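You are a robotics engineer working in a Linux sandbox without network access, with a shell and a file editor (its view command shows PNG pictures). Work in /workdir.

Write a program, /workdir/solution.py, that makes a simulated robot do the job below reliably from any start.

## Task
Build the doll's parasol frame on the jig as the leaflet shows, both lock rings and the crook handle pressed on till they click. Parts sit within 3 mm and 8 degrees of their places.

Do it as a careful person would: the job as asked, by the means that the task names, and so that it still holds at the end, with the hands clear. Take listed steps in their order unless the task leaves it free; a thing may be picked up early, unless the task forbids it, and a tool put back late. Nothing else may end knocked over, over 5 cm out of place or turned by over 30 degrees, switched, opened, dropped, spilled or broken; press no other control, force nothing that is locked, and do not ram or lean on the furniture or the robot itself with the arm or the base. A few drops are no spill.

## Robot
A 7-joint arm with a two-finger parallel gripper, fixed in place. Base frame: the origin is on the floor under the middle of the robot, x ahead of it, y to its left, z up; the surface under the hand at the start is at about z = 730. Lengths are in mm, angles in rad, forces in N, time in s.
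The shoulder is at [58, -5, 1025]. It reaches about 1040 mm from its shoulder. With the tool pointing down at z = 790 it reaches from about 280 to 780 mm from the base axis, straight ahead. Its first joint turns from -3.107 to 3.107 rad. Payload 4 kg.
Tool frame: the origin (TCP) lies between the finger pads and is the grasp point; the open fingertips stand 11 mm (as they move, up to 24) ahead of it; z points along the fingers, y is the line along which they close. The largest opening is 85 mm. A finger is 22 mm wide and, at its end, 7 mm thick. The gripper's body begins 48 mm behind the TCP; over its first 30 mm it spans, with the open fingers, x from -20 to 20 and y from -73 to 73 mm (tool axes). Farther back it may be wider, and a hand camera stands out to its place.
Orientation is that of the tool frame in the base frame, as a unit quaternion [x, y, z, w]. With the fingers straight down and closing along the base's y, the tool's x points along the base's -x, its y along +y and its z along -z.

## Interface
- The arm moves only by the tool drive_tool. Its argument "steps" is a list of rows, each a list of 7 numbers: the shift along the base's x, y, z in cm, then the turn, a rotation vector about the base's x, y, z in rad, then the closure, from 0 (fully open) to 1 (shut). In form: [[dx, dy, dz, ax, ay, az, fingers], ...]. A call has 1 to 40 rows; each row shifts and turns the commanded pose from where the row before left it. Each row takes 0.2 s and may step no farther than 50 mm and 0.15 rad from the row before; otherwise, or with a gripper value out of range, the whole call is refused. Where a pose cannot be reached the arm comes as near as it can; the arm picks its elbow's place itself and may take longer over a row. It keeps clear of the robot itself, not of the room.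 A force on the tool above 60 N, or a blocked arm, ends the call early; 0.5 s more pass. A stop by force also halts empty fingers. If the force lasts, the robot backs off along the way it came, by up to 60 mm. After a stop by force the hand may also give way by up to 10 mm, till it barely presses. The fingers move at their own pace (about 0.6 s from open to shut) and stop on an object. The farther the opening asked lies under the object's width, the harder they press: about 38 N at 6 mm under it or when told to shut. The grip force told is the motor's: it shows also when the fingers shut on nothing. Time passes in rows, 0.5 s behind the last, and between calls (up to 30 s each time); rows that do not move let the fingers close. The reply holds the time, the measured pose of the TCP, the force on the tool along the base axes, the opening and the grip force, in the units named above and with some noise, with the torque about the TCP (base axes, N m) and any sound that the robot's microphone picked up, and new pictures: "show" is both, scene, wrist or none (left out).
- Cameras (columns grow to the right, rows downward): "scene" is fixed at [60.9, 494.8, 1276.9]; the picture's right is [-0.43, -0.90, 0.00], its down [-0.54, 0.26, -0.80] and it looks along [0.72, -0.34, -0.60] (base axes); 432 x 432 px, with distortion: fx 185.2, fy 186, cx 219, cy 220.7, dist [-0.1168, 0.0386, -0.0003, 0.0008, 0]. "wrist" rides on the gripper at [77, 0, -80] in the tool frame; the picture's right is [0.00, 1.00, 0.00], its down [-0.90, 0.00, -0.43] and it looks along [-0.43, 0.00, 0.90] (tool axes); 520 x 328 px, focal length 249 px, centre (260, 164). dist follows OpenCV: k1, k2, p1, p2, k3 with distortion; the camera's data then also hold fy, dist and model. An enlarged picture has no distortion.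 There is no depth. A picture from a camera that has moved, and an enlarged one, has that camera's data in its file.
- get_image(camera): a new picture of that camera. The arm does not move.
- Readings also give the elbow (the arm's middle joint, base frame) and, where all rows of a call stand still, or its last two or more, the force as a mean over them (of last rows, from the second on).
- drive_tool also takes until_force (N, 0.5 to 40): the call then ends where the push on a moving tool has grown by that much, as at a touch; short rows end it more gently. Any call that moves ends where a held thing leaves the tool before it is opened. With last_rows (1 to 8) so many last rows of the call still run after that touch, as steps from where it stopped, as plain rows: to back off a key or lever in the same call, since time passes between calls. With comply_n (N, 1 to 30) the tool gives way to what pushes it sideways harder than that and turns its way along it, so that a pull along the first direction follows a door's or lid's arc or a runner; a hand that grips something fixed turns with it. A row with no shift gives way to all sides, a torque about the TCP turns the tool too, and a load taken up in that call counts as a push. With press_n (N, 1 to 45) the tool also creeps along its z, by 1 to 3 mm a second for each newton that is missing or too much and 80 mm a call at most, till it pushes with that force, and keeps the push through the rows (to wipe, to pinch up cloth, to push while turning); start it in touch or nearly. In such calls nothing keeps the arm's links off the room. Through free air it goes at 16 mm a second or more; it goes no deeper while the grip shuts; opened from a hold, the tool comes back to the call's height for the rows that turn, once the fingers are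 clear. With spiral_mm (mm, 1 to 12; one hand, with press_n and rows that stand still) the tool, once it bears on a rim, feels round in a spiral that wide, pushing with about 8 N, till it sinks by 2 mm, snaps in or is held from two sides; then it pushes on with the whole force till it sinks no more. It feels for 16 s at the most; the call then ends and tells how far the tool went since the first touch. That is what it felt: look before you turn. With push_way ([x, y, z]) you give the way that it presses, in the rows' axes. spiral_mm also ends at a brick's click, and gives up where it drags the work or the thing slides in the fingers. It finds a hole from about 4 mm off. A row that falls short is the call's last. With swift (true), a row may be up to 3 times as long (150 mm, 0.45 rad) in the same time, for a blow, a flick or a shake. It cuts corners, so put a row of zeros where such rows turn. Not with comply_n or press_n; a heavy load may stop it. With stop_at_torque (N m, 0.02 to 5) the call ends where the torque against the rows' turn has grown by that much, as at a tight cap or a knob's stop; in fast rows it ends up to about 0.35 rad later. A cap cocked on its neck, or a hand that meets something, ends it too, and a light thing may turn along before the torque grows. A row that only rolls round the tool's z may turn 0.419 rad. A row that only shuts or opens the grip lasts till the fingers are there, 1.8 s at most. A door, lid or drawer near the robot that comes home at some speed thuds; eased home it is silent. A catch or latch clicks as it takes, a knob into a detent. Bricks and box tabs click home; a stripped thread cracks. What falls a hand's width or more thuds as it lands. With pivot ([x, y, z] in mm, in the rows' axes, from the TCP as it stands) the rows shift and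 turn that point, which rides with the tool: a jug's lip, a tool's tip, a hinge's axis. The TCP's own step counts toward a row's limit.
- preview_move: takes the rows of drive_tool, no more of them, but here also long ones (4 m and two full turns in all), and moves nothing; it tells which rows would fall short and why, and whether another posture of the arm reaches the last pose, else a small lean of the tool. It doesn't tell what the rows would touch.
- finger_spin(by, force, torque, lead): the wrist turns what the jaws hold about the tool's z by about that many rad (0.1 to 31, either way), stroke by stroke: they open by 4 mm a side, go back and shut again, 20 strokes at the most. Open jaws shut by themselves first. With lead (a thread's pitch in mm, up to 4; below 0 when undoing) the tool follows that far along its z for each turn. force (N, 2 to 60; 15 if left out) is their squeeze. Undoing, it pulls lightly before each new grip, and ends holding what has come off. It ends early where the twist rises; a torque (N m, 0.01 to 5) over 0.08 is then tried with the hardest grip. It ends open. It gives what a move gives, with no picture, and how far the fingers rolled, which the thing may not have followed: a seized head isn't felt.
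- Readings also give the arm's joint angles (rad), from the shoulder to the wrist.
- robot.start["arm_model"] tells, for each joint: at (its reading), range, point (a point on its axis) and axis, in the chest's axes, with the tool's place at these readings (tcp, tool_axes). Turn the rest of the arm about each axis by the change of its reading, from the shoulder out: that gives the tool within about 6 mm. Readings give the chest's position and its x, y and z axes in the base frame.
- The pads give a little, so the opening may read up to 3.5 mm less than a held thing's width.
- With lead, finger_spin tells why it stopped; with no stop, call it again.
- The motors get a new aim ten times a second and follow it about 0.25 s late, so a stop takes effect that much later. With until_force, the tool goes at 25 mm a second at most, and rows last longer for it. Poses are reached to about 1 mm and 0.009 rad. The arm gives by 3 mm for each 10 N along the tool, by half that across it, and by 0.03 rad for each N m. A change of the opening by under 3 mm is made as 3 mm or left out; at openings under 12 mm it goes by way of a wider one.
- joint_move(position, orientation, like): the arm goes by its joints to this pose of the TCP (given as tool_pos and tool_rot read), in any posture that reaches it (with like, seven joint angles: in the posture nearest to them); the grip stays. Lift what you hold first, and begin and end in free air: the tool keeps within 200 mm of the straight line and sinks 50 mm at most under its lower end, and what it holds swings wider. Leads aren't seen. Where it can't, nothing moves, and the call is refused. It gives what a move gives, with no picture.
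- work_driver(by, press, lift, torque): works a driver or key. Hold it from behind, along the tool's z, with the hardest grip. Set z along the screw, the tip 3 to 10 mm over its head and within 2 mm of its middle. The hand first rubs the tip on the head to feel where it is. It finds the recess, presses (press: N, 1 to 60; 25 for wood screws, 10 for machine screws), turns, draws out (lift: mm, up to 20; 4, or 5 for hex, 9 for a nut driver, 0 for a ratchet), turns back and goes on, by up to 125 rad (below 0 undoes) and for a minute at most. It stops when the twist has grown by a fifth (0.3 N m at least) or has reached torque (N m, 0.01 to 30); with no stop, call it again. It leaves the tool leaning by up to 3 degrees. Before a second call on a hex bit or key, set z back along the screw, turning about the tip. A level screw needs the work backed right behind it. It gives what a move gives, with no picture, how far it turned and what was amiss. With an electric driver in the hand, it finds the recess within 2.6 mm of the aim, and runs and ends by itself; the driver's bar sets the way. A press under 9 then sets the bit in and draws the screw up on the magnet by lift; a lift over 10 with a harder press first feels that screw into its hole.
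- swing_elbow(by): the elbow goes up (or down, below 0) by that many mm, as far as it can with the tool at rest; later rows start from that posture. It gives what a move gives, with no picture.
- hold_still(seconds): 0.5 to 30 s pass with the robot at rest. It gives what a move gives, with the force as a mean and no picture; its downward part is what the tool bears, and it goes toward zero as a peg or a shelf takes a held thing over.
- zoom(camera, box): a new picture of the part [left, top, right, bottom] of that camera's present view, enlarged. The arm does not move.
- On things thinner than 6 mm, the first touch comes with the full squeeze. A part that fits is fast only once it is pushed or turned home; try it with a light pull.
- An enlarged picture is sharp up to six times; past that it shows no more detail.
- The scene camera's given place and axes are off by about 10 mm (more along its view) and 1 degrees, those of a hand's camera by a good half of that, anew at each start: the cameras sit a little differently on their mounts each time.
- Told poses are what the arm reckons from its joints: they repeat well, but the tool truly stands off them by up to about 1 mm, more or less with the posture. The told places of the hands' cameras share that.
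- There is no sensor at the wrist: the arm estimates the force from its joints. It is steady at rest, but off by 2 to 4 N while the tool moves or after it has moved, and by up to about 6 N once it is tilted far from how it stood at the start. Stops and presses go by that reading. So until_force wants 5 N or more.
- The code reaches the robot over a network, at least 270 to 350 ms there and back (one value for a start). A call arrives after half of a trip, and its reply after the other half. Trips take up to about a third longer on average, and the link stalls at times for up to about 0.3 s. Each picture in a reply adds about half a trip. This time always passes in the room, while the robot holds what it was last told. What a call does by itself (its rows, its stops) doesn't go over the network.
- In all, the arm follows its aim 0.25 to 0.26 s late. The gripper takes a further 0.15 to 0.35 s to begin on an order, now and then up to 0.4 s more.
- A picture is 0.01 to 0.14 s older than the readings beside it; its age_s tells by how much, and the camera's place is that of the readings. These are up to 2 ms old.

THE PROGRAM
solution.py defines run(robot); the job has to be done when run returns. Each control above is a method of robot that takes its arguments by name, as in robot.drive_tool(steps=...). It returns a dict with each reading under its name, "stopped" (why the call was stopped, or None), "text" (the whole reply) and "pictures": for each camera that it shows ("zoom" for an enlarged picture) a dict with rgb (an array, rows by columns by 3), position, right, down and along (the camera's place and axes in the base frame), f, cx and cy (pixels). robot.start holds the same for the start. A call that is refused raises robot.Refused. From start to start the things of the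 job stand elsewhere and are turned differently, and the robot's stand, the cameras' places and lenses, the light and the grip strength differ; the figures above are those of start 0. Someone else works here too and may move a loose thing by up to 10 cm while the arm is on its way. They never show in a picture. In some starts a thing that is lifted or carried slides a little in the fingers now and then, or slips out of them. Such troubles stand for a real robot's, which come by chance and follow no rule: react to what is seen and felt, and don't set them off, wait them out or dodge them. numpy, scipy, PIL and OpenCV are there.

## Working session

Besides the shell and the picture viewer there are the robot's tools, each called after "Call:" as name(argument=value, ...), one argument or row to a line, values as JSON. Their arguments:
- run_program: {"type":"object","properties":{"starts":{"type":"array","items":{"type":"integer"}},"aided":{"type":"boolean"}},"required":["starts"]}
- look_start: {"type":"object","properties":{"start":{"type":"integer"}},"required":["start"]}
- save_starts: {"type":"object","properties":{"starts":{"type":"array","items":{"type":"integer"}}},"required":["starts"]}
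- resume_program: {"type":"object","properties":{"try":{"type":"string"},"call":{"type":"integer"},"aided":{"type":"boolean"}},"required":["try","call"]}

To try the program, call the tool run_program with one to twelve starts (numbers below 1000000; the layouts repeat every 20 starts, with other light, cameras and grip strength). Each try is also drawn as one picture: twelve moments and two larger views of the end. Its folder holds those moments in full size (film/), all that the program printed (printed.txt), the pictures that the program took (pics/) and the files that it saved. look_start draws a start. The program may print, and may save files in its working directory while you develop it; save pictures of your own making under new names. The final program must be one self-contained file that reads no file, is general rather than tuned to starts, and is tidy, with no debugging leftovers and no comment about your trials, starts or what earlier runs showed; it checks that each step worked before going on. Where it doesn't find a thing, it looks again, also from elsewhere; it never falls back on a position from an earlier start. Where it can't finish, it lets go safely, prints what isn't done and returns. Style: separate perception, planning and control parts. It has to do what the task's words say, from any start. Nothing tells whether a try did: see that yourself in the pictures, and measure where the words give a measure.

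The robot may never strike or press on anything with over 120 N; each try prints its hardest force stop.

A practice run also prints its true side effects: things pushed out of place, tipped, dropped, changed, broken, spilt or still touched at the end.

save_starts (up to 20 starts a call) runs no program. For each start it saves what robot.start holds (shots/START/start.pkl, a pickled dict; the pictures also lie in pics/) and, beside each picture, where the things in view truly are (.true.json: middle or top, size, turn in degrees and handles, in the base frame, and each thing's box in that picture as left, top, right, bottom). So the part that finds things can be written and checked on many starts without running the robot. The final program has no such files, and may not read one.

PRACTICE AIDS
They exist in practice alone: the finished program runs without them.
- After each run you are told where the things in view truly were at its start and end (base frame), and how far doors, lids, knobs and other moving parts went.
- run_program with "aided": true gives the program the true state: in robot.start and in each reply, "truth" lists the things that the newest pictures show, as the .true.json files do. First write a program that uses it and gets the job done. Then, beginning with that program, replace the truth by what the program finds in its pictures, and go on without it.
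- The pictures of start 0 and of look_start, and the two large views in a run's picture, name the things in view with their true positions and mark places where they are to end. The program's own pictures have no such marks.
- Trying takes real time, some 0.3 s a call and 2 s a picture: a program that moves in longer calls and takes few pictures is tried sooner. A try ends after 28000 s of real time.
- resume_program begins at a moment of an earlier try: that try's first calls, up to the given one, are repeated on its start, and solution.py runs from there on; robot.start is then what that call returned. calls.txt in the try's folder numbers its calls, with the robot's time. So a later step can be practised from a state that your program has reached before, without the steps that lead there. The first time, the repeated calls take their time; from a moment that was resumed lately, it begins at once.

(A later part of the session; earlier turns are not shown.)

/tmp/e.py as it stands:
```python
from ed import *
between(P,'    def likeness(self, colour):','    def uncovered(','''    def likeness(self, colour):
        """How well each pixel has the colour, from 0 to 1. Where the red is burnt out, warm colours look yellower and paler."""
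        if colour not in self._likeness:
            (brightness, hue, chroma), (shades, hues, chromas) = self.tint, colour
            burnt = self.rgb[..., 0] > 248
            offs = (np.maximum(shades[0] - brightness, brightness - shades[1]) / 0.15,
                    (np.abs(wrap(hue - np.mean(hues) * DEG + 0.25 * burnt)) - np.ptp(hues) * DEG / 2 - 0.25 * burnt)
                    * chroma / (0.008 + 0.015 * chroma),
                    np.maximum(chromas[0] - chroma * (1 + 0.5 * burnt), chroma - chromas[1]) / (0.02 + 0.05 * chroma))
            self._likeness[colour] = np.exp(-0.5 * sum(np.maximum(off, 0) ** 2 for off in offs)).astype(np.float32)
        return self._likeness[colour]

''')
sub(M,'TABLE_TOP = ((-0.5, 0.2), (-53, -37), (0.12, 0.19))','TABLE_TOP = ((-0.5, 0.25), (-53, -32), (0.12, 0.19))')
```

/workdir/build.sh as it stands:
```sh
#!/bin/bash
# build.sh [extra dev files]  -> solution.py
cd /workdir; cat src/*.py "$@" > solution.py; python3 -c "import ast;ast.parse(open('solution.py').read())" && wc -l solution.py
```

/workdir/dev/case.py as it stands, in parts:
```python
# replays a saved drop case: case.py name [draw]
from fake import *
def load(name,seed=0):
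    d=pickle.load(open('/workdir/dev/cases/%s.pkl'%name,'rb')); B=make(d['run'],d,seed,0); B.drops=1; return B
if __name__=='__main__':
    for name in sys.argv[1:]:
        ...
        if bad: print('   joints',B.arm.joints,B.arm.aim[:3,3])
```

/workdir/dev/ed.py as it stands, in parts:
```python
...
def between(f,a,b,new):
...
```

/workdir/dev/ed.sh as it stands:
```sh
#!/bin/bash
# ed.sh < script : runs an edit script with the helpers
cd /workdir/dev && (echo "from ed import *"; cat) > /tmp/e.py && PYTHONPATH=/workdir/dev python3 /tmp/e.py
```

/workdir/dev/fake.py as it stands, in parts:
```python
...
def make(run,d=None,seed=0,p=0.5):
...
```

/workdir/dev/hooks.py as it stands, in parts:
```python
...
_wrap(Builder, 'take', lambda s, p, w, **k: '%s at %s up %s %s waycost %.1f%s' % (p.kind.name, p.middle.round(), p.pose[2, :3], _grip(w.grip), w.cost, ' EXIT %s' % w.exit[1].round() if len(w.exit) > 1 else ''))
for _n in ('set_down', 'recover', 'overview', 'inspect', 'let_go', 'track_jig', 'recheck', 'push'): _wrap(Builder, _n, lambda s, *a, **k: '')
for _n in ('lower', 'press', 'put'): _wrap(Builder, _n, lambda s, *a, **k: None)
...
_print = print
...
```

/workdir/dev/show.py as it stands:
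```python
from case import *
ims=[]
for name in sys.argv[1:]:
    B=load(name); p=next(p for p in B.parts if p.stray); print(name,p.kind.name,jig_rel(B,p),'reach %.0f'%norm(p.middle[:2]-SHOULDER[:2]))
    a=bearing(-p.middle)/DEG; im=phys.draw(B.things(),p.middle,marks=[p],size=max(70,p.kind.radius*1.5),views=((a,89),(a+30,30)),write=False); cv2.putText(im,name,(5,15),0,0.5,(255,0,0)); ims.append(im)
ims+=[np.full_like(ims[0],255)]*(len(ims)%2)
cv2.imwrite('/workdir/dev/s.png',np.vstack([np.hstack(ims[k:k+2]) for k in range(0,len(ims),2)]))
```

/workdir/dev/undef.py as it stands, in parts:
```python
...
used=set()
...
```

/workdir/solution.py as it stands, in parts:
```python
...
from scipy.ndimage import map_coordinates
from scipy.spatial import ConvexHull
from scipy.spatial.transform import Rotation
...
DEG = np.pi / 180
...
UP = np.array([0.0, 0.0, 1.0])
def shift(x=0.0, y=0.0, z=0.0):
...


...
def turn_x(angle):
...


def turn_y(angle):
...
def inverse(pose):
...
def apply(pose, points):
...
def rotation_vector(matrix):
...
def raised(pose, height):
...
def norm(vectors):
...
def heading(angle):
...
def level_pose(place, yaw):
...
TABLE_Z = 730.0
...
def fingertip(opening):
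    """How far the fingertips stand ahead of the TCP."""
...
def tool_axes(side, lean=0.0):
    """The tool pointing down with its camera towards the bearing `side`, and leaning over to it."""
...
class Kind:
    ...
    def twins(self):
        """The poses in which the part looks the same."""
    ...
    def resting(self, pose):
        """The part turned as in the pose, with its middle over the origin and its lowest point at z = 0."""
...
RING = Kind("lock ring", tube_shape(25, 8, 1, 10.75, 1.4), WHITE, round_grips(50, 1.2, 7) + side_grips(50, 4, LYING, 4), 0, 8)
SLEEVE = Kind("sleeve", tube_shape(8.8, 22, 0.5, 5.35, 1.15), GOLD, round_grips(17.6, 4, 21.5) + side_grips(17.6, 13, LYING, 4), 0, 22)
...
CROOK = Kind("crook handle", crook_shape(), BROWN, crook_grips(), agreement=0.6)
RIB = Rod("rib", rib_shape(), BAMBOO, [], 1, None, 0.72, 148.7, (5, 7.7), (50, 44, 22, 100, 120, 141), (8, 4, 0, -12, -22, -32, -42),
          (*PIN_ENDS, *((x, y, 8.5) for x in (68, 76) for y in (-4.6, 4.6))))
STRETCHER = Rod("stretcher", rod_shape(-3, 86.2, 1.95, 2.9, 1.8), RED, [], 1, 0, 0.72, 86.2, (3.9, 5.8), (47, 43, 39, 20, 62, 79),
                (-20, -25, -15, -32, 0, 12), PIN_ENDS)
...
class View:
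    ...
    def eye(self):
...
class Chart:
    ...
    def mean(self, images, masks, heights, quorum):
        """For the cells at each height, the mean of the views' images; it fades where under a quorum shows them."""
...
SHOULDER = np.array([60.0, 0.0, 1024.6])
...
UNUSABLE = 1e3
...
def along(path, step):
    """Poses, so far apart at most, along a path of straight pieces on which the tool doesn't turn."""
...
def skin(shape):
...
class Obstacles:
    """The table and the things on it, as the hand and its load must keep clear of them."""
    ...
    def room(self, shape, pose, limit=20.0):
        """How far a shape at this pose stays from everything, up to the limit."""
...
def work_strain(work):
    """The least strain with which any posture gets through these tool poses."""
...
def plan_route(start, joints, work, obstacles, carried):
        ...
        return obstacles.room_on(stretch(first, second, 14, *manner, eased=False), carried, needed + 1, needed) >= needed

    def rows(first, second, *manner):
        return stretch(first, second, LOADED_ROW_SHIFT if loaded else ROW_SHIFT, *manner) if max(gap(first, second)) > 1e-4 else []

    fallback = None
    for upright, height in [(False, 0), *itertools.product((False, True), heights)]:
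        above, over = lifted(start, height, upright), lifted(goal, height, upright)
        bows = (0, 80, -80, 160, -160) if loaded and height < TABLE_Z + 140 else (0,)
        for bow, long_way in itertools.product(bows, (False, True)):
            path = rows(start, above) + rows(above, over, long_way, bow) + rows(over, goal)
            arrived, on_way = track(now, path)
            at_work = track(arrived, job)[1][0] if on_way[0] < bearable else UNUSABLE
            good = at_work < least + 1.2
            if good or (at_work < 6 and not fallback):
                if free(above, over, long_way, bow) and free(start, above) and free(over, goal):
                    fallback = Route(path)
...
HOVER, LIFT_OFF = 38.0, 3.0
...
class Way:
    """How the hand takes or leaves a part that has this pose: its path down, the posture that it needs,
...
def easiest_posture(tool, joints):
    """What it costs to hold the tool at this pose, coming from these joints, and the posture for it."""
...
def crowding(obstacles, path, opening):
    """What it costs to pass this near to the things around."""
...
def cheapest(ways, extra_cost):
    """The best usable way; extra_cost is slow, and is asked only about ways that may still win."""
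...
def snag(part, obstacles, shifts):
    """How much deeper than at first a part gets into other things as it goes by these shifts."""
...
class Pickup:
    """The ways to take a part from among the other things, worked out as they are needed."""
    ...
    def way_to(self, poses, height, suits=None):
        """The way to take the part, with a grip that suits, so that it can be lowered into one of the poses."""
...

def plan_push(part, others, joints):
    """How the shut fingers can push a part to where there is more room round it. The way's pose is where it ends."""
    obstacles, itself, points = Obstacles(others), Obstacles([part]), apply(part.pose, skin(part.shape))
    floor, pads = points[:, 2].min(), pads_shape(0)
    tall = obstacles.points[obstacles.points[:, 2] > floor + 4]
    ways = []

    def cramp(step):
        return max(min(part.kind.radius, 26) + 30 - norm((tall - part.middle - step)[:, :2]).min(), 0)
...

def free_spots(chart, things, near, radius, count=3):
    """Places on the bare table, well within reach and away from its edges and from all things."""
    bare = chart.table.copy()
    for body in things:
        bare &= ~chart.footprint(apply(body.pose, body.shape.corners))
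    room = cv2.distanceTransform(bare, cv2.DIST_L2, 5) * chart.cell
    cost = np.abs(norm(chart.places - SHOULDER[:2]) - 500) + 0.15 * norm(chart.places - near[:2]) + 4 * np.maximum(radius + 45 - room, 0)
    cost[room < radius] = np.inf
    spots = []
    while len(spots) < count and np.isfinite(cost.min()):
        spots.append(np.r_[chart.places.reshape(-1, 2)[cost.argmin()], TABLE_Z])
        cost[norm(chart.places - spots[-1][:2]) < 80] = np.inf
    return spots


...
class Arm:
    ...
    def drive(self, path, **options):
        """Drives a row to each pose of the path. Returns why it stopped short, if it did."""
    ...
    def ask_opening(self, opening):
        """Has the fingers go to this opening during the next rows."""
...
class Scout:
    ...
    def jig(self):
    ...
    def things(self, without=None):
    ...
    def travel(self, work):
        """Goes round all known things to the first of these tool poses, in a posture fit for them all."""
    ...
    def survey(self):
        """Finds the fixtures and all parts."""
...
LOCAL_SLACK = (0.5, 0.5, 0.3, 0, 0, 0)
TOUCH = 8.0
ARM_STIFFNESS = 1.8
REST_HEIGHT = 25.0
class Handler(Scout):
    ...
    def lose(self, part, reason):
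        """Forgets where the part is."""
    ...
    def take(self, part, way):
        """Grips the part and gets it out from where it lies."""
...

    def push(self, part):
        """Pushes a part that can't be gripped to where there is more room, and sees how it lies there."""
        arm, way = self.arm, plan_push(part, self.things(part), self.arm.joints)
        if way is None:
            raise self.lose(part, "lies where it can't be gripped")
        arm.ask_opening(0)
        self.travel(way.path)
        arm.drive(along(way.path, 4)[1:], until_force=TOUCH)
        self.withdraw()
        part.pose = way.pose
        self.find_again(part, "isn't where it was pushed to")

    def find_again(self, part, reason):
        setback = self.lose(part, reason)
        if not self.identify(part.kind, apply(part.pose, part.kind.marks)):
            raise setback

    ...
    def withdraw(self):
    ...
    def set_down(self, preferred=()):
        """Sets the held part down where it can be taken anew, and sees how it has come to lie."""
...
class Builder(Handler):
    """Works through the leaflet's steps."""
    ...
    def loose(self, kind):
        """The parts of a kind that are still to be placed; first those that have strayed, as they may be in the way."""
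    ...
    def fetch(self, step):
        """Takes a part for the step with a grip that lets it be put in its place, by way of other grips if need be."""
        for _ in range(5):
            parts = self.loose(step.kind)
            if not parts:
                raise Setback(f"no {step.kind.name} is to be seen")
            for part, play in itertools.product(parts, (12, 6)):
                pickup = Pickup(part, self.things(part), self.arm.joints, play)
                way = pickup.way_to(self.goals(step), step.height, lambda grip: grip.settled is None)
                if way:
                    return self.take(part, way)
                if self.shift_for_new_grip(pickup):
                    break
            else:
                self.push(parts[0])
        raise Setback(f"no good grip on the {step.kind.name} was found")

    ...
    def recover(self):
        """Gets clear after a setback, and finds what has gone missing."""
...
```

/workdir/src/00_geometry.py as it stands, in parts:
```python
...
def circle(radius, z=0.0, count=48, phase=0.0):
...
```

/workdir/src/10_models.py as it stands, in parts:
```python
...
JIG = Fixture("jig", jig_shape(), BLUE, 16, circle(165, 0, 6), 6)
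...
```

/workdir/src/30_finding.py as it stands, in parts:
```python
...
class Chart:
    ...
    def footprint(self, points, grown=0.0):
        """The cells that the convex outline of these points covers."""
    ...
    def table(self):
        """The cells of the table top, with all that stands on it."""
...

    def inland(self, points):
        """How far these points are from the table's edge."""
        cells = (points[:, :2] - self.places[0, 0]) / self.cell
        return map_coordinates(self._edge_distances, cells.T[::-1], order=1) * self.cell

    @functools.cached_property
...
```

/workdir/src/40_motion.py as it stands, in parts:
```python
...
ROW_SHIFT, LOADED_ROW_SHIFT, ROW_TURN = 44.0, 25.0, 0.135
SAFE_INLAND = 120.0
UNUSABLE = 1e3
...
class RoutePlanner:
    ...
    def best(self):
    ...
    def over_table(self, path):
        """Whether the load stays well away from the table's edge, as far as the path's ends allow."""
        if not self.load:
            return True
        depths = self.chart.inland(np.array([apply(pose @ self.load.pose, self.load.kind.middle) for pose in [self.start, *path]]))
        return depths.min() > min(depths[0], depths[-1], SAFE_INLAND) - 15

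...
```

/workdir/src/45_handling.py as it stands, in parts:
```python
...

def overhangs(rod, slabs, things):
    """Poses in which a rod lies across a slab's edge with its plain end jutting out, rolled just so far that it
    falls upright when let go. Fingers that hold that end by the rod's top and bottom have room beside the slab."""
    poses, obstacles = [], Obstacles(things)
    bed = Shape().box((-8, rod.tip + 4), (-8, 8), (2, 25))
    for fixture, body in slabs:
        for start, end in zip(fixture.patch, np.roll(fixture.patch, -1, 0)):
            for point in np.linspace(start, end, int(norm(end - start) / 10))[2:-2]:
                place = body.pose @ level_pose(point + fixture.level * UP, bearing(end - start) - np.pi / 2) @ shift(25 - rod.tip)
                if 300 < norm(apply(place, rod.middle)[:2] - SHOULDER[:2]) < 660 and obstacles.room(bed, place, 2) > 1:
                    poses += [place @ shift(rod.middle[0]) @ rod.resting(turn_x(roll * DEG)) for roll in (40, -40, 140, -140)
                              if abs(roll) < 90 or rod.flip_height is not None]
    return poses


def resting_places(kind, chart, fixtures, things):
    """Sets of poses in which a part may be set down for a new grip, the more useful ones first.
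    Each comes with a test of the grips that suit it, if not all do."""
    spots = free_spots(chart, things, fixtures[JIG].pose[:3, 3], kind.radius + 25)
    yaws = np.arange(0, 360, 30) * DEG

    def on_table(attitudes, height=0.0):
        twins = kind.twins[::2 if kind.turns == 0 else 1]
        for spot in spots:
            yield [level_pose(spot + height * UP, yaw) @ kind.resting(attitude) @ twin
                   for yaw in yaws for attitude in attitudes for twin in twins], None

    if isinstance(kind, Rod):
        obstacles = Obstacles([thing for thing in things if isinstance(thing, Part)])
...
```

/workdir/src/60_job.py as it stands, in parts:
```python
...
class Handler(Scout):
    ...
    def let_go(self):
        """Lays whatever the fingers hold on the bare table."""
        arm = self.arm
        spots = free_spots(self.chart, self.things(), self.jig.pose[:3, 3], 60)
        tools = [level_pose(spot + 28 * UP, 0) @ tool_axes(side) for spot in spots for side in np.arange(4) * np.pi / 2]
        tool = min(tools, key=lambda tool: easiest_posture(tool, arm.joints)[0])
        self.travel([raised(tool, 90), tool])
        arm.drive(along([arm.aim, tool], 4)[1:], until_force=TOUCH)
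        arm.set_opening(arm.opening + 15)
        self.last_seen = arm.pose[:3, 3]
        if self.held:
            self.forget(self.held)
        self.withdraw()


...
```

```bash
cd /workdir/dev && python3 show.py b_3_19 b_5_8 b_1_14 b_5_9 b_4_19 b_4_5
```

```text
b_3_19 crook handle jig r151 h14 up[-0.5 -0.9 0. ] reach 591
b_5_8 sleeve jig r171 h9 up[-0.2 1.  0. ] reach 537Traceback (most recent call last):
  File "/workdir/dev/show.py", line 4, in <module>
    B=load(name); p=next(p for p in B.parts if p.stray); print(name,p.kind.name,jig_rel(B,p),'reach %.0f'%norm(p.middle[:2]-SHOULDER[:2]))
  File "/workdir/dev/case.py", line 4, in load
    d=pickle.load(open('/workdir/dev/cases/%s.pkl'%name,'rb')); B=make(d['run'],d,seed,0); B.drops=1; return B
                  ~~~~^^^^^^^^^^^^^^^^^^^^^^^^^^^^^^^^^^^^^^^
FileNotFoundError: [Errno 2] No such file or directory: '/workdir/dev/cases/b_1_14.pkl'
```

View /workdir/dev/s.png

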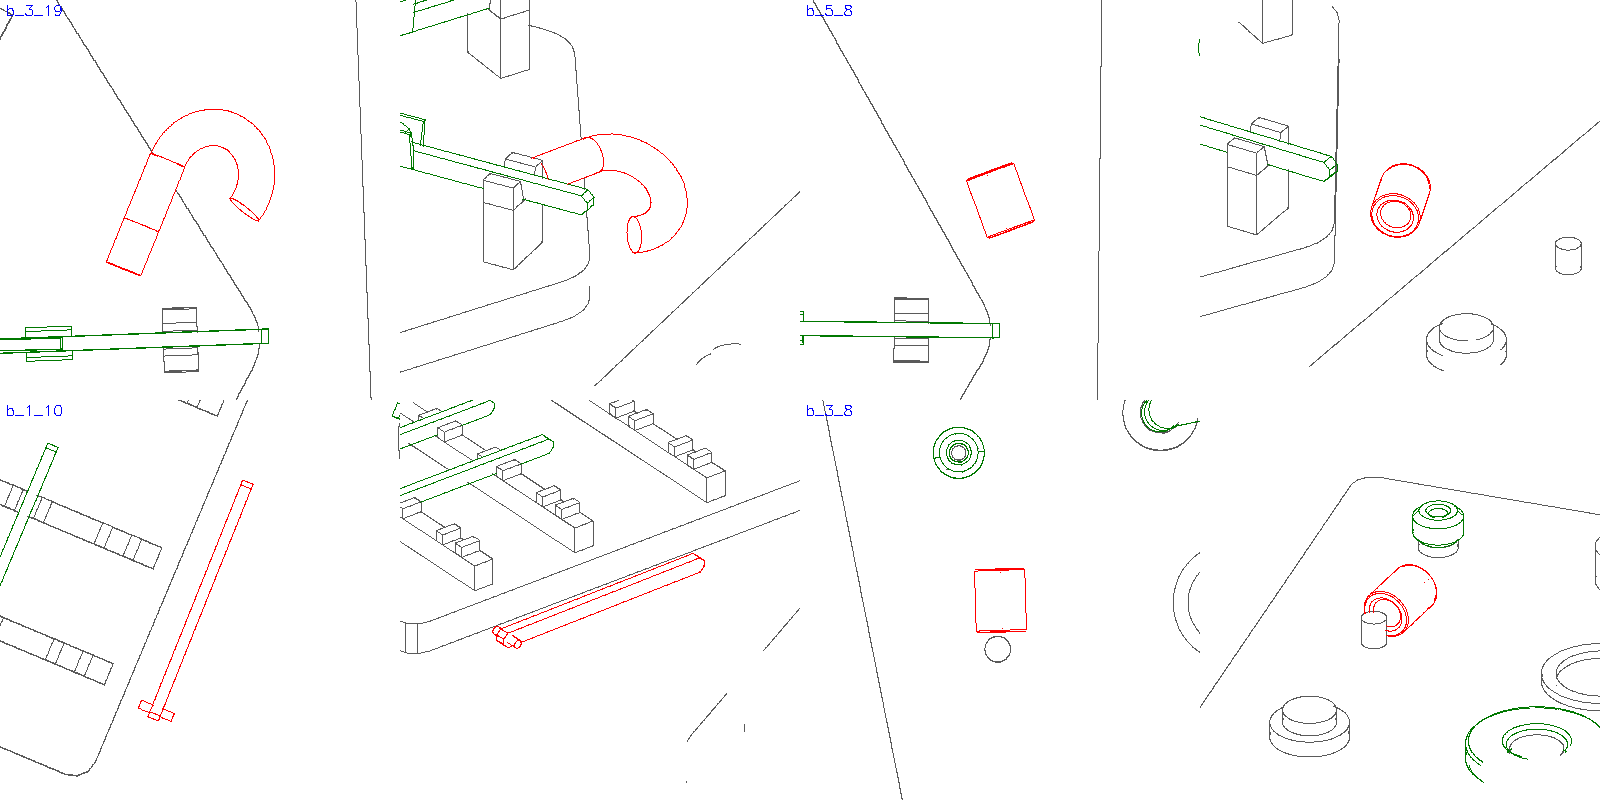

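```bash
cd /workdir && cp -r src dev/src_024 && dev/ed.sh <<'E'
sub(G,'from scipy.spatial import ConvexHull','from scipy.spatial import ConvexHull, KDTree')
between(H,'def plan_push(','def free_spots(','''def roomier(part, obstacles, chart):
    """The level shifts, with their costs, by which a part can slide to where taller things leave it more room."""
    points = apply(part.pose, skin(part.shape))
    tall = KDTree(obstacles.points[obstacles.points[:, 2] > points[:, 2].min() + 3, :2])

    def cramp(step):
        middle = part.middle + step
        return (np.sqrt(np.mean(np.maximum(40 - tall.query((points + step)[:, :2])[0], 0) ** 2)) / 2 + norm(step) / 40
                + max(90 - chart.inland(middle[None])[0], 0) / 8 + max(abs(norm((middle - SHOULDER)[:2]) - 490) - 150, 0) / 12)

    steps = [length * heading(angle) for length in (14, 28, 45, 70) for angle in np.arange(0, 360, 15) * DEG]
    return list(itertools.islice(((cramp(step), step) for step in sorted(steps, key=cramp) if snag(part, obstacles, [step]) < 0.7), 8))


def plan_drag(part, others, joints, chart):
    """How the shut fingertips, pressed on a part, can drag it to where it has more room. The way's pose is where it ends."""
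    obstacles, itself, points = Obstacles(others), Obstacles([part]), apply(part.pose, skin(part.shape))
    tops = [point for point, near in zip(points, KDTree(points[:, :2]).query_ball_point(points[:, :2], 12))
            if point[2] > points[near, 2].max() - 0.5]
    steps, ways = roomier(part, obstacles, chart), []
    for top, side, lean, aside in itertools.product(tops[::len(tops) // 8 + 1], np.arange(0, 360, 30) * DEG, (0, 25), (0, 4, -4)):
        tool = shift(*top) @ tool_axes(side, lean * DEG) @ shift(-10 * np.sign(lean), aside, -fingertip(0))
        cost, posture = easiest_posture(tool, joints)
        if cost < UNUSABLE and crowding(obstacles, [raised(tool, -1)], 0) + crowding(itself, [raised(tool, 3)], 0) < UNUSABLE:
            cost += lean / 12 + abs(aside) / 4 + norm((top - part.middle)[:2]) / 30
            ways += [Way(None, shift(*step) @ part.pose, [raised(tool, HOVER), tool, shift(*step) @ tool], posture, cost + cramp)
                     for cramp, step in steps]

    def extra_cost(way):
        return crowding(obstacles, [*way.path, raised(way.path[-1], HOVER)], 0) + UNUSABLE * (work_strain(way.path) >= UNUSABLE)

    return cheapest(ways, extra_cost)


''')
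between(J,'    def push(self, part):','    def find_again(','''    def drag(self, part):
        """Drags a part that can't be gripped to where there is more room, and sees how it lies there."""
        arm, way = self.arm, plan_drag(part, self.things(part), self.arm.joints, self.chart)
        if way is None:
            raise self.lose(part, "lies where it can't be gripped")
        hover, start, end = way.path
        arm.ask_opening(0)
        self.travel(way.path)
        arm.drive(along([hover, raised(start, -3)], 4)[1:], until_force=LIGHT_TOUCH)
        arm.drive(along([arm.aim, end @ inverse(start) @ arm.aim], 4), press_n=LIGHT_TOUCH, push_way=[0, 0, -1], until_force=TOUCH)
        arm.aim = arm.pose
        self.withdraw()
        part.pose = way.pose
        self.find_again(part, "isn't where it was dragged to")

''')
sub(J,'self.push(parts[0])','self.drag(parts[0])')
sub(J,'TOUCH = 8.0','TOUCH, LIGHT_TOUCH = 8.0, 5.0')
sub(D,"'recheck', 'push')","'recheck', 'drag')")
sub(O,'''        depths = self.chart.inland(np.array([apply(pose @ self.load.pose, self.load.kind.middle) for pose in [self.start, *path]]))
        return depths.min() > min(depths[0], depths[-1], SAFE_INLAND) - 15''','''        middles = np.array([apply(pose @ self.load.pose, self.load.kind.middle) for pose in [self.start, *path]])
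        depths = self.chart.inland(middles)
        return np.all(depths > np.minimum(min(depths[0], depths[-1]) - 15, SAFE_INLAND + (middles[:, 2] - TABLE_Z) / 2))''')
sub(O,'SAFE_INLAND = 120.0','SAFE_INLAND = 50.0')
sub(O,'(0, 80, -80, 160, -160)','(0, 50, -50, 100, -100, 160, -160)')
E
cat > dev/r1.py <<'E'


def run(robot):
    B=Builder(Arm(robot)); B.survey(); arm=B.arm
    for kind,att in ((STRETCHER,np.eye(4)),(RING,np.eye(4)),(SLEEVE,turn_y(np.pi/2)),(CROOK,turn_x(np.pi/2)),(RIB,np.eye(4))):
        try:
            part=B.loose(kind)[-1]
            spots=free_spots(B.chart,B.things(part),B.jig.pose[:3,3],kind.radius+25)
            poses=[level_pose(spots[0]+3*UP,yaw)@kind.resting(att)@t for yaw in np.arange(0,360,30)*DEG for t in kind.twins[::4]]
            way=Pickup(part,B.things(part),arm.joints).way_to(poses,REST_HEIGHT)
            if not way: _print(kind.name,'no way'); continue
            B.take(part,way); B.set_down([(poses,None)])
            part=B.loose(kind)[0] if kind in (SLEEVE,CROOK) else part
            if kind not in (SLEEVE,CROOK): B.find_again(part,'gone'); part=B.parts[-1]
            global roomier
            roomier=lambda p,o,c:[(0,45*heading(a)) for a in (1.0,)]
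            before=part.pose; B.drag(part); p=B.parts[-1]
            _print(kind.name,'wanted',45*heading(1.0),'got',p.middle-apply(before,kind.middle),'turn',rotation_vector(p.pose@inverse(before)))
        except Setback as e: _print(kind.name,e); B.recover()
E
./build.sh dev/hooks.py dev/resume.py dev/r1.py && python3 dev/undef.py solution.py | grep -v "unused local"
```

```text
2711 solution.py
unused globals ['glob', 're', 'restore', 'run']
unused methods []
```

Call:
run_program(
  starts=[3],
  aided=true,
)

```text
start 3: the program crashed; ended at 487 s after 164 calls; force stops 0; side effects: none; picture: runs/024_start3/film.png
truly, at the start (base frame, mm): short black notch middle [477.0, 194.0, 754.0], turned 41.0 degrees; yellow stop sleeve middle [569.0, 325.0, 753.0], turned -45.0 degrees; tall green runner middle [588.0, 104.0, 752.0], turned 78.0 degrees; gold tip cup middle [660.0, 180.0, 736.0], turned -20.0 degrees; red collar middle [619.0, 374.0, 751.0], turned -45.0 degrees; long bamboo rib middle [118.0, 793.0, 760.0], turned 55.0 degrees; red stretcher middle [39.0, 679.0, 755.0], turned 55.0 degrees; long bamboo rib middle [146.0, 773.0, 760.0], turned 55.0 degrees; red stretcher middle [67.0, 659.0, 755.0], turned 55.0 degrees; long bamboo rib middle [174.0, 754.0, 760.0], turned 55.0 degrees; red stretcher middle [95.0, 640.0, 755.0], turned 55.0 degrees; long bamboo rib middle [202.0, 734.0, 760.0], turned 55.0 degrees; red stretcher middle [123.0, 621.0, 755.0], turned 55.0 degrees; long bamboo rib middle [230.0, 715.0, 760.0], turned 55.0 degrees; red stretcher middle [151.0, 601.0, 755.0], turned 55.0 degrees; long bamboo rib middle [258.0, 695.0, 760.0], turned 55.0 degrees
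truly, at the end (base frame, mm): long bamboo rib middle [487.0, 770.0, 738.0], turned 60.0 degrees; long bamboo rib middle [146.0, 773.0, 760.0], turned 55.0 degrees; red stretcher middle [67.0, 659.0, 755.0], turned 55.0 degrees; long bamboo rib middle [174.0, 754.0, 760.0], turned 55.0 degrees; red stretcher middle [95.0, 640.0, 755.0], turned 55.0 degrees; long bamboo rib middle [202.0, 734.0, 760.0], turned 55.0 degrees; red stretcher middle [123.0, 621.0, 755.0], turned 55.0 degrees; long bamboo rib middle [230.0, 715.0, 760.0], turned 55.0 degrees; red stretcher middle [151.0, 601.0, 755.0], turned 55.0 degrees; long bamboo rib middle [258.0, 695.0, 760.0], turned 55.0 degrees; red stretcher middle [178.0, 582.0, 755.0], turned 55.0 degrees; white lock ring middle [172.0, 474.0, 734.0], turned -30.0 degrees; blue frame jig middle [376.0, 475.0, 830.0], turned -45.0 degrees; rib board middle [160.0, 705.0, 743.0], turned -35.0 degrees; frame leaflet middle [809.0, 534.0, 863.0], turned -61.0 degrees
stretcher wanted [24.31 37.87  0.  ] got [ 9.65 12.75  0.32] turn [ 0.01 -0.    0.01]
lock ring wanted [24.31 37.87  0.  ] got [ 0.89  3.15 -0.01] turn [ 0.    0.   -1.57]
sleeve wanted [24.31 37.87  0.  ] got [ 5.29 12.11 -0.05] turn [0.01 0.02 2.98]
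crook handle no way
rib the rib isn't where it was dragged to
Traceback (most recent call last):
  File "solution.py", line 2709, in run
    before=part.pose; B.drag(part); p=B.parts[-1]
                      ~~~~~~^^^^^^
  File "solution.py", line 2650, in g
    try: r = f(self, *a, **kw)
             ~^^^^^^^^^^^^^^^^
  File "solution.py", line 2229, in drag
    self.find_again(part, "isn't where it was dragged to")
    ~~~~~~~~~~~~~~~^^^^^^^^^^^^^^^^^^^^^^^^^^^^^^^^^^^^^^^
  File "solution.py", line 2234, in find_again
    raise setback
<run_path>.Setback: the rib isn't where it was dragged to

During handling of the above exception, another exception occurred:

Traceback (most recent call last):
  File "solution.py", line 2711, in run
    except Setback as e: _print(kind.name,e); B.recover()
                                              ~~~~~~~~~^^
  File "solution.py", line 2650, in g
    try: r = f(self, *a, **kw)
             ~^^^^^^^^^^^^^^^^
  File "solution.py", line 2506, in recover
    self.find_missing(self.last_seen)
    ~~~~~~~~~~~~~~~~~^^^^^^^^^^^^^^^^
  File "solution.py", line 2092, in find_missing
    views = self.look_round(near, 270, (70, 66, 66), 300)
  File "solution.py", line 1993, in look_round
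    views.append(self.look(points, distance, elevation * DEG, avoid=[*taken, *shunned], margin=margin))
                 ~~~~~~~~~^^^^^^^^^^^^^^^^^^^^^^^^^^^^^^^^^^^^^^^^^^^^^^^^^^^^^^^^^^^^^^^^^^^^^^^^^^^^
  File "solution.py", line 1984, in look
    raise Setback("there is no free viewpoint")
<run_path>.Setback: there is no free viewpoint
```

```bash
cd /workdir && grep -n -A12 '>> drag' runs/024_start3/log.txt | cut -c1-260; grep -n -E 'locate|polish|identify|release' runs/024_start3/log.txt | tail -22 | cut -c1-220
```

```text
96:>> drag 
97-  #65 197.3s drive_tool5 up-4  pos [720.8  61.1 798.6] F [-1.2  0.2 -0.8] w 0.0  
98-  #66 200.6s drive_tool11 up-4 {'until_force': 5.0} pos [720.7  60.5 759.8] F [-0.2  2.3  0.4] w 0.0 stopped in row 11: the force on the tool changed by as much as was asked 
99-  #67 202.7s drive_tool13 up0 {'press_n': 5.0, 'push_way': [0, 0, -1], 'until_force': 8.0} pos [729.8  72.  759.9] F [-1.6  0.6  0.1] w 0.0 stopped in row 7: the force on the tool changed by as much as was asked 
100-  #68 204.5s drive_tool5 up38  pos [730.1  72.  797.9] F [-1.1 -2.4 -0.8] w 0.0  
101->> forget stretcher [740.  98. 733.]
102->> identify stretcher [[704.0, 119.0, 733.0], [778.0, 76.0, 733.0]]
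103-  #69 214.2s drive_tool40 up32  pos [744.3 103.9 830. ] F [-0.3  0.2  0.1] w 0.0  
104-  #70 215.8s drive_tool4 up0  pos [746.1 103.9 830.4] F [-0.5  1.9 -2.1] w 0.0  
105-  pic28 #71 zoom 3.3 view-aim [ 0.25 -0.69  0.13] q [ 0.07  1.    0.08  0.98 -0.35  1.04 -1.97]
106-  #72 222.7s drive_tool25 up-0  pos [725.1  69.  826. ] F [-0.6  0.2 -0.2] w 0.0  
107-  pic29 #73 zoom 3.3 view-aim [-0.05 -0.91  0.72] q [ 0.04  1.09 -0.21  0.77  0.22  1.31  0.84]
108-fit16 locate stretcher FOUND mid [724.98  72.99 733.24] up [0.   0.01 1.  ] cpu 1.3 | 1.24/0.91/0* 1.24/0.91/0 1.24/0.91/0 1.09/0.84/89 1.09/0.84/89 1.06/0.79/10
--
143:>> drag 
144-  #95 289.4s drive_tool6 up-4  pos [167.9 458.9 800.1] F [-2.1  1.3 -1.1] w 0.0  
145-  #96 292.8s drive_tool11 up-4 {'until_force': 5.0} pos [167.1 458.5 761.7] F [ 0.3 -1.3 -0.4] w 0.0 stopped in row 11: the force on the tool changed by as much as was asked 
146-  #97 294.3s drive_tool13 up0 {'press_n': 5.0, 'push_way': [0, 0, -1], 'until_force': 8.0} pos [167.5 460.7 761.8] F [-0.5  0.4  0.9] w 0.0 stopped in row 3: the force on the tool changed by as much as was asked 
147-  #98 296.1s drive_tool5 up38  pos [167.9 460.3 799.7] F [-0.3  1.3 -3.4] w 0.0  
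148->> forget lock ring [194. 508. 734.]
149->> identify lock ring [[194.0, 508.0, 734.0]]
150-  #99 299.4s drive_tool10 up39  pos [173.2 508.5 839. ] F [ 0.4  1.8 -2. ] w 0.0  
151-  pic36 #100 zoom 2.6 view-aim [-0.9  -1.04 -0.13] q [ 1.35  0.73  0.11  1.5  -0.21  0.95 -1.15]
152-  #101 304.4s drive_tool14 up2  pos [195.  511.6 841.7] F [-2.4  1.4 -0.1] w 0.0  
153-  pic37 #102 zoom 2.6 view-aim [-0.68  0.5   0.44] q [ 1.56  0.62  0.44  1.83 -0.67  0.56 -2.27]
154-fit22 locate lock ring FOUND mid [170.62 473.59 734.21] up [-0.   -0.01  1.  ] cpu 1.8 | 1.01/0.69/0* 1.01/0.69/0 1.01/0.69/0 1.01/0.69/0 1.01/0.69/0 1.01/0.69/0
155-  #103 315.7s drive_tool37 up-0  pos [173.7 475.5 842.1] F [-2.1  1.1 -0.1] w 0.0  
--
189:>> drag 
190-  #124 369.9s drive_tool7 up-2  pos [650.   19.9 810.3] F [-2.4  2.  -2. ] w 0.0  
191-  #125 373.3s drive_tool11 up-4 {'until_force': 5.0} pos [649.6  19.2 771. ] F [-1.9  1.   2.1] w 0.0 stopped in row 11: the force on the tool changed by as much as was asked 
192-  #126 376.7s drive_tool13 up0 {'press_n': 5.0, 'push_way': [0, 0, -1], 'until_force': 8.0} pos [673.5  58.3 759.6] F [-0.7  0.1  0.4] w 0.0  
193-  #127 378.5s drive_tool5 up38  pos [673.4  57.9 798. ] F [ 0.1 -0.3 -1.4] w 0.0  
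194->> forget sleeve [673.  56. 739.]
195->> identify sleeve [[673.0, 56.0, 739.0]]
196-  #128 381.1s drive_tool6 up30  pos [646.9  56.  827.7] F [-1.4  2.3 -0.6] w 0.0  
197-  pic44 #129 zoom 3.3 view-aim [-0.36 -1.25  0.25] q [-0.04  0.96 -0.28  1.08  0.23  1.23 -0.23]
198-  #130 385.7s drive_tool14 up3  pos [674.4  67.5 832.1] F [ 0.9  1.9 -2.2] w 0.0  
199-  pic45 #131 zoom 3.3 view-aim [ 0.07 -0.34  0.82] q [-0.07  0.93 -0.08  1.12 -0.24  1.1  -1.44]
200-fit28 locate sleeve FOUND mid [654.31  30.59 738.82] up [1.   0.01 0.  ] cpu 1.2 | 1.00/0.66/0* 1.00/0.66/0 0.99/0.65/0 0.96/0.62/0 0.82/0.48/2 0.58/0.24/20
201-  #132 391.4s drive_tool12 up-0  pos [665.9  34.3 831.8] F [ 1.5  1.6 -1.7] w 0.0  
--
237:>> drag 
238-  #155 470.4s joint_move  pos [457.4 713.2 843.9] F [-2.5 -0.8 -2.5] w 16.7  
239-  #156 471.8s drive_tool3 up-10  pos [457.7 712.6 802.5] F [-1.4  0.  -1.4] w 0.0  
240-  #157 474.8s drive_tool11 up-4 {'until_force': 5.0} pos [457.6 713.7 764.1] F [-0.3  1.5  0.9] w 0.0  
241-  #158 476.3s drive_tool13 up0 {'press_n': 5.0, 'push_way': [0, 0, -1], 'until_force': 8.0} pos [459.1 714.6 764.1] F [-2.5  1.3 -0.9] w 0.0 stopped in row 3: the force on the tool changed by as much as was asked 
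242-  #159 478.1s drive_tool5 up38  pos [458.8 715.7 802.2] F [-3.   3.  -0.3] w 0.0  
243->> forget rib [509. 803. 738.]
244->> identify rib [[473.0, 741.0, 734.0], [547.0, 869.0, 734.0]]
245-  #160 480.1s drive_tool4 up76  pos [492.4 742.2 877.2] F [-1.4  0.8 -2.3] w 0.0  
246-  pic52 #161 zoom 2.4 view-aim [-1.36  0.34 -0.2 ] q [ 1.07  1.22  0.45  0.46  2.47 -1.02  0.52]
247-  #162 483.2s drive_tool6 up0  pos [463.  758.7 877.1] F [ 0.   1.1 -1.5] w 0.0  
248-  pic53 #163 zoom 2.4 view-aim [-0.97  0.22 -1.02] q [ 1.29  1.25  0.74  0.46  2.56 -1.01 -0.23]
249-fit34 locate rib none mid [497.09 783.6  739.15] up [-0.01  0.23 -0.97] cpu 0.8 | 0.86/0.64/0 0.80/0.58/9 0.80/0.58/157 0.74/0.51/155 0.74/0.51/8 0.73/0.51/155
108:fit16 locate stretcher FOUND mid [724.98  72.99 733.24] up [0.   0.01 1.  ] cpu 1.3 | 1.24/0.91/0* 1.24/0.91/0 1.24/0.91/0 1.09/0.84/89 1.09/0.84/89 1.06/0.79/10
111:fit17 polish stretcher FOUND mid [725.07  72.94 733.25] up [ 0.   -0.01 -1.  ] moved 0 cpu 5.1 | 1.23/0.88 rival 1.07/89 1.07/89
129:>> release at [170. 470. 733.] up [0. 0. 1.] tool z [-0.   -0.01 -1.  ]
134:>> identify lock ring [[170.0, 470.0, 737.0]]
139:fit20 locate lock ring FOUND mid [169.73 470.34 734.2 ] up [ 0.   -0.01  1.  ] cpu 2.1 | 1.07/0.75/0* 1.07/0.75/0 1.07/0.75/0 1.07/0.74/0 1.06/0.74/0 1.06/0.74/0
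142:fit21 polish lock ring FOUND mid [169.81 470.39 734.23] up [ 0. -0.  1.] moved 0 cpu 2.4 | 1.07/0.75 rival
149:>> identify lock ring [[194.0, 508.0, 734.0]]
154:fit22 locate lock ring FOUND mid [170.62 473.59 734.21] up [-0.   -0.01  1.  ] cpu 1.8 | 1.01/0.69/0* 1.01/0.69/0 1.01/0.69/0 1.01/0.69/0 1.01/0.69/0 1.01/0.69/0
157:fit23 polish lock ring FOUND mid [170.7  473.55 734.23] up [-0. -0.  1.] moved 0 cpu 1.9 | 1.05/0.72 rival
175:>> release at [661.  20. 742.] up [ 1.  0. -0.] tool z [ 0.7   0.01 -0.71]
180:>> identify sleeve [[650.0, 20.0, 742.0]]
185:fit26 locate sleeve FOUND mid [649.05  18.46 738.85] up [1. 0. 0.] cpu 1.3 | 1.02/0.68/0* 1.02/0.68/0 1.01/0.67/0 0.87/0.53/3 0.70/0.36/21 0.66/0.32/21
188:fit27 polish sleeve FOUND mid [649.01  18.51 738.85] up [1. 0. 0.] moved 0 cpu 1.1 | 0.97/0.63 rival
195:>> identify sleeve [[673.0, 56.0, 739.0]]
200:fit28 locate sleeve FOUND mid [654.31  30.59 738.82] up [1.   0.01 0.  ] cpu 1.2 | 1.00/0.66/0* 1.00/0.66/0 0.99/0.65/0 0.96/0.62/0 0.82/0.48/2 0.58/0.24/20
203:fit29 polish sleeve FOUND mid [654.3   30.62 738.81] up [ 1.    0.01 -0.  ] moved 0 cpu 1.7 | 1.03/0.69 rival
222:>> release at [449. 702. 737.] up [0. 0. 1.] tool z [ 0.26  0.46 -0.85]
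227:>> identify rib [[449.0, 702.0, 737.0], [523.0, 831.0, 737.0]]
233:fit32 locate rib FOUND mid [484.79 765.32 738.15] up [-0. -0.  1.] cpu 0.9 | 1.09/0.81/0* 1.08/0.81/0 1.03/0.75/153 0.79/0.53/153 0.72/0.46/17 0.71/0.47/154
236:fit33 polish rib FOUND mid [484.83 765.38 738.19] up [-0. -0.  1.] moved 0 cpu 4.0 | 1.11/0.82 rival 1.05/154 1.04/153
244:>> identify rib [[473.0, 741.0, 734.0], [547.0, 869.0, 734.0]]
249:fit34 locate rib none mid [497.09 783.6  739.15] up [-0.01  0.23 -0.97] cpu 0.8 | 0.86/0.64/0 0.80/0.58/9 0.80/0.58/157 0.74/0.51/155 0.74/0.51/8 0.73/0.51/155
```

```bash
cd /workdir/dev && cat > c4.py <<'E'
from fake import *
ims=[]
for run in ['022_start0','022_start7','022_start10','023_start3']:
    B=make(run); c=B.chart; bare=c.table.copy()
    for b in B.things(): bare&=~c.footprint(apply(b.pose,b.shape.corners))
    room=cv2.distanceTransform(bare,cv2.DIST_L2,5)*c.cell
    im=np.dstack([np.clip(room*3,0,255),c.table*90,c.table*0]).astype(np.uint8); im=cv2.resize(im,None,fx=2,fy=2,interpolation=0)
    def px(p): return tuple((2*(np.array(p[:2])-c.places[0,0])/c.cell).round().astype(int).tolist())
    for r in (300,500,700): cv2.circle(im,px(SHOULDER),int(2*r/c.cell),(255,255,255))
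    for s in free_spots(c,B.things(),B.jig.pose[:3,3],100): cv2.circle(im,px(s),4,(0,0,255),-1)
    for s in free_spots(c,B.things(),B.jig.pose[:3,3],50): cv2.circle(im,px(s),3,(0,255,255),-1)
    ims.append(im[::-1][:,:])
cv2.imwrite('s.png',np.vstack([np.hstack(ims[:2]),np.hstack(ims[2:])]))
E
python3 c4.py
```

```text
(no output)
```

View /workdir/dev/s.png

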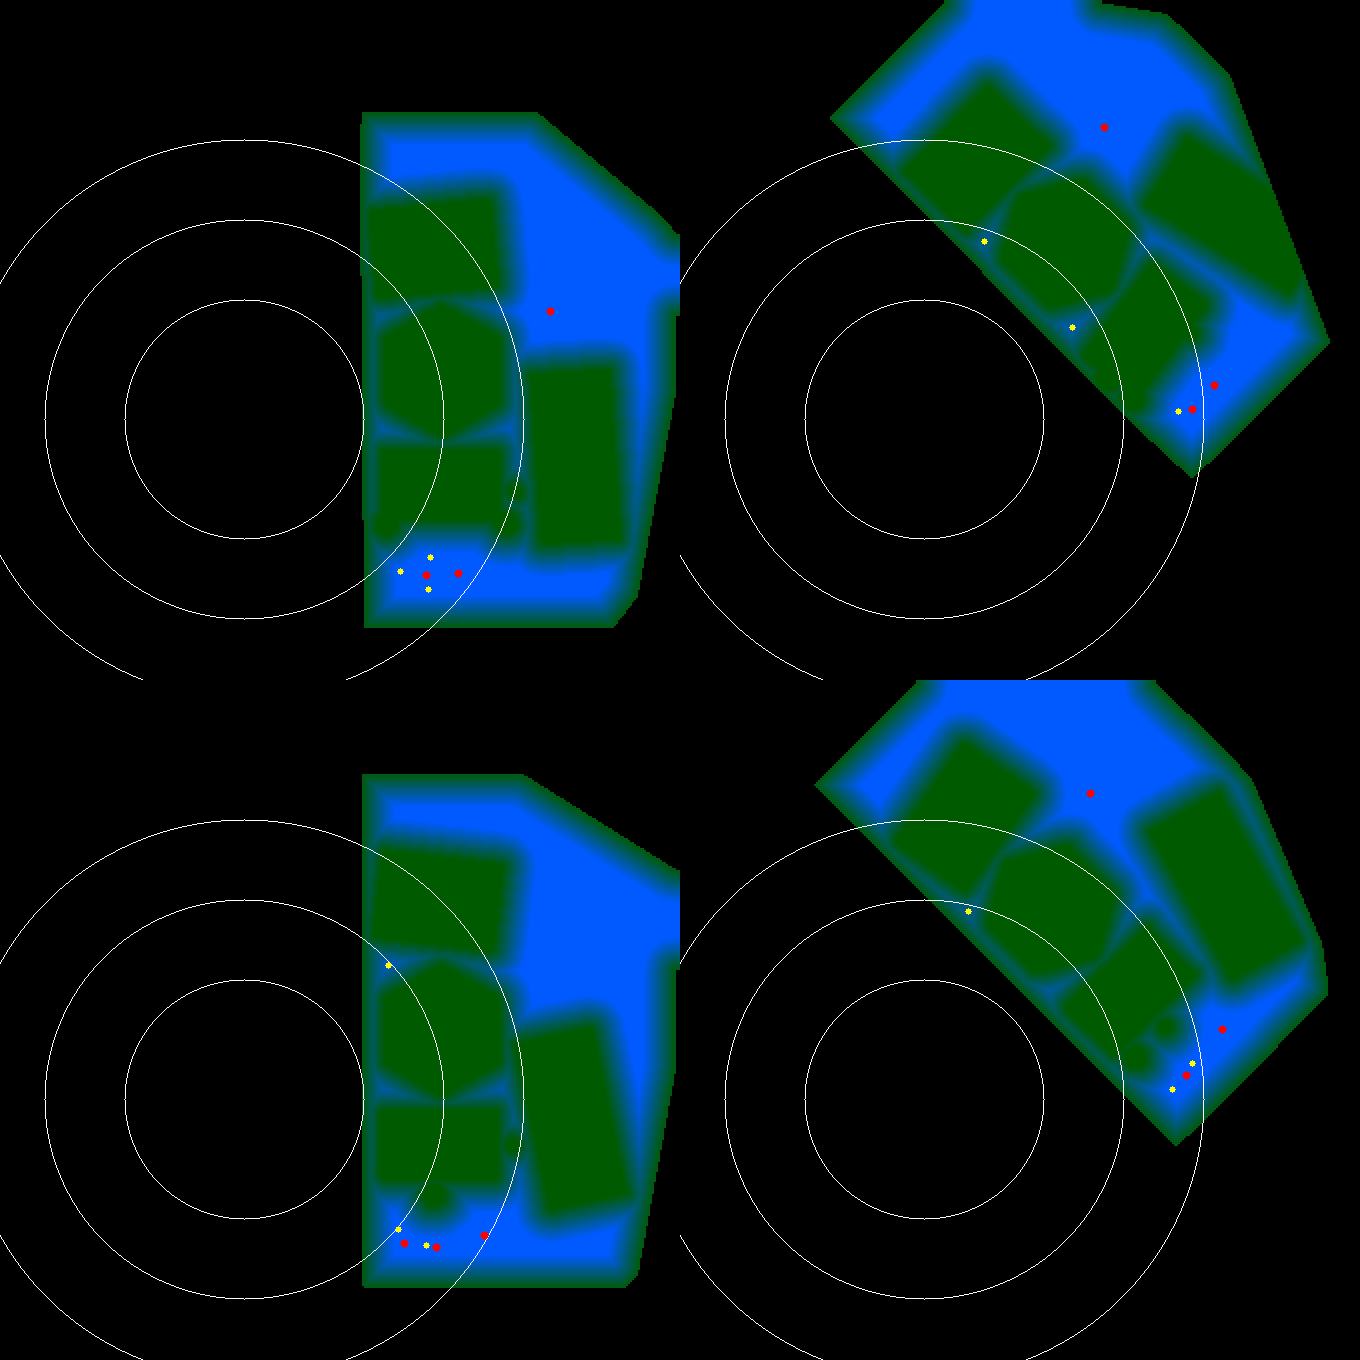

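```bash
cd /workdir && dev/ed.sh <<'E'
between(H,'def free_spots(','def overhangs(','''def free_places(chart, things, radius, half_length=0.0):
    """Sets of level poses, one for each yaw, that leave room on the bare table round a stretch of their x axes.
    They are well within reach and away from the table's edges; the first set is the best."""
    bare, places = chart.table.copy(), chart.places.reshape(-1, 2)
    for body in things:
        bare &= ~chart.footprint(apply(body.pose, body.shape.corners))
    rooms = cv2.distanceTransform(bare, cv2.DIST_L2, 5) * chart.cell
    places = places[(rooms.ravel() > radius) & (norm(places - SHOULDER[:2]) < 720)]
    remote = np.maximum(norm(places - SHOULDER[:2]) - 520, 0) + 3 * np.maximum(100 - chart.inland(places), 0)
    sets = [[], [], []]
    for yaw in np.arange(0, 360, 30) * DEG:
        room = np.min([chart.read(rooms, places + x * heading(yaw)[:2]) for x in np.linspace(-half_length, half_length, 7)], 0)
        cost = remote + 3 * np.maximum(radius + 40 - room, 0) + UNUSABLE * (room < radius)
        for poses in sets:
            if cost.min(initial=UNUSABLE) < UNUSABLE:
                poses.append(level_pose([*places[cost.argmin()], TABLE_Z], yaw))
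                cost[norm(places - poses[-1][:2, 3]) < 70] = UNUSABLE
    return list(filter(None, sets))


''')
sub(H,'''    spots = free_spots(chart, things, fixtures[JIG].pose[:3, 3], kind.radius + 25)
    yaws = np.arange(0, 360, 30) * DEG
''','''    free = free_places(chart, things, 35, kind.radius) if isinstance(kind, Rod) else free_places(chart, things, kind.radius + 25)
''')
sub(H,'''        for spot in spots:
            yield [level_pose(spot + height * UP, yaw) @ kind.resting(attitude) @ twin
                   for yaw in yaws for attitude in attitudes for twin in twins], None''','''        for places in free:
            yield [raised(place, height) @ kind.resting(attitude) @ twin
                   for place in places for attitude in attitudes for twin in twins], None''')
sub(F,'''    def inland(self, points):
        """How far these points are from the table's edge."""
        cells = (points[:, :2] - self.places[0, 0]) / self.cell
        return map_coordinates(self._edge_distances, cells.T[::-1], order=1) * self.cell
''','''    def read(self, values, points):
        """Values that are given for the cells, at these points."""
        return map_coordinates(values, ((points[:, :2] - self.places[0, 0]) / self.cell).T[::-1], order=1)

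    def inland(self, points):
        """How far these points are from the table's edge."""
        return self.read(self._edge_distances, points) * self.cell
''')
sub(J,'''        spots = free_spots(self.chart, self.things(), self.jig.pose[:3, 3], 60)
        tools = [level_pose(spot + 28 * UP, 0) @ tool_axes(side) for spot in spots for side in np.arange(4) * np.pi / 2]
''','''        tools = [raised(place, 28) @ tool_axes(0) for place in free_places(self.chart, self.things(), 50)[0]]
''')
sub(J,"push_way=[0, 0, -1], until_force=TOUCH)","push_way=[0, 0, -1], until_force=2 * TOUCH)")
E
cd dev; sed -i 's/free_spots(c,B.things(),B.jig.pose\[:3,3\],100)/[p[:3,3] for p in free_places(c,B.things(),35,77)[0]]/; s/free_spots(c,B.things(),B.jig.pose\[:3,3\],50)/[q[0][:3,3] for q in free_places(c,B.things(),50)]/' c4.py; export OMP_NUM_THREADS=1 OPENBLAS_NUM_THREADS=1; (python3 case.py b_3_19 b_5_8 b_1_10 b_5_9 b_3_8 > /tmp/c1.txt 2>&1 &  python3 case.py b_4_19 b_4_5 b_4_6 > /tmp/c2.txt 2>&1; wait); cut -c1-600 /tmp/c1.txt /tmp/c2.txt
```

```text
ok b_3_19 crook handle jig r151 h14 up[-0.5 -0.9 0. ] cpu6 | drag -> table h14 up[ 0. -1. -0.3] ; take c4.0+0.9 ; set [ 0. -1.  0.] -> table h6 up[ 0. -1. 0.] ; take c2.3+1.3 
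ok b_5_8 sleeve jig r171 h9 up[-0.2 1.  0. ] cpu58 | drag -> table h9 up[-0.2 1.  0. ] ; take c4.0+0.3 ; set [1. 0. 0.] -> table h9 up[1. 0.2 0. ] ; take c4.0+0.3 ; set [1. 0. 0.] -> table h9 up[1. 0.2 0. ] ; take c4.0+0.3 ; set [1. 0. 0.] -> table h9 up[ 1. -0.2 0. ] ; swap ; take c4.0+0.3 ; set [1. 0. 0.] -> table h9 up[ 1. -0.2 0. ] ; !no good grip on the sleeve was found ; take c4.0+0.3 ; set [1. 0. 0.] -> table h9 up[1. 0.2 0. ] ; take c4.0+0.3 
ok b_1_10 stretcher rack h3 up[ 0. 0. -1.] cpu3 | take c0.0+0.3 
ok b_5_9 runner board h23 up[-0.7 -0.7 -0.2] cpu9 | drag -> table h19 up[-0.7 -0.6 -0.5] ; take c4.3+0.6 ; swap ; set [0.5 0.  0.9] -> table h22 up[0. 0. 1.] ; take c0.9+0.2 
ok b_3_8 sleeve board h21 up[ 0.7 -0.8 0. ] cpu8 | take c4.0+0.4 ; set [1. 0. 0.] -> table h9 up[1. 0.2 0. ] ; take c4.0+0.3 ; set [1. 0. 0.] -> table h9 up[1. 0. 0.] ; take c1.9+1.3 
ok b_4_19 crook handle board h21 up[ 0.6 -0.7 -0.3] cpu5 | take c4.3+1.4 ; set [ 0.8 -0.6  0. ] -> table h6 up[ 0. -1. 0.] ; take c4.0+0.8 ; set [ 0. -1.  0.] -> table h6 up[ 0. -1. 0.] ; take c2.0+0.6 
ok b_4_5 rib rack h16 up[ 0.  0.5 -0.9] cpu10 | take c5.0+0.5 askew ; set [ 0.  -0.7 -0.7] -> table h5 up[ 0. -1.  0.1] ; take c4.8+0.9 askew ; set [ 0.  -0.6  0.8] -> board h20 up[ 0. -0.3 1. ] ; swap ; take c1.2+1.3 
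ok b_4_6 rib rack h20 up[-0.1 0. -1. ] cpu17 | take c2.7+0.3 ; set [ 0.   0.7 -0.7] -> table h5 up[0. 1. 0.1] ; take c5.5+0.8 askew ; set [0.  0.6 0.8] -> board h20 up[0. 0. 1.] ; take c1.2+0.5 ; swap 
```

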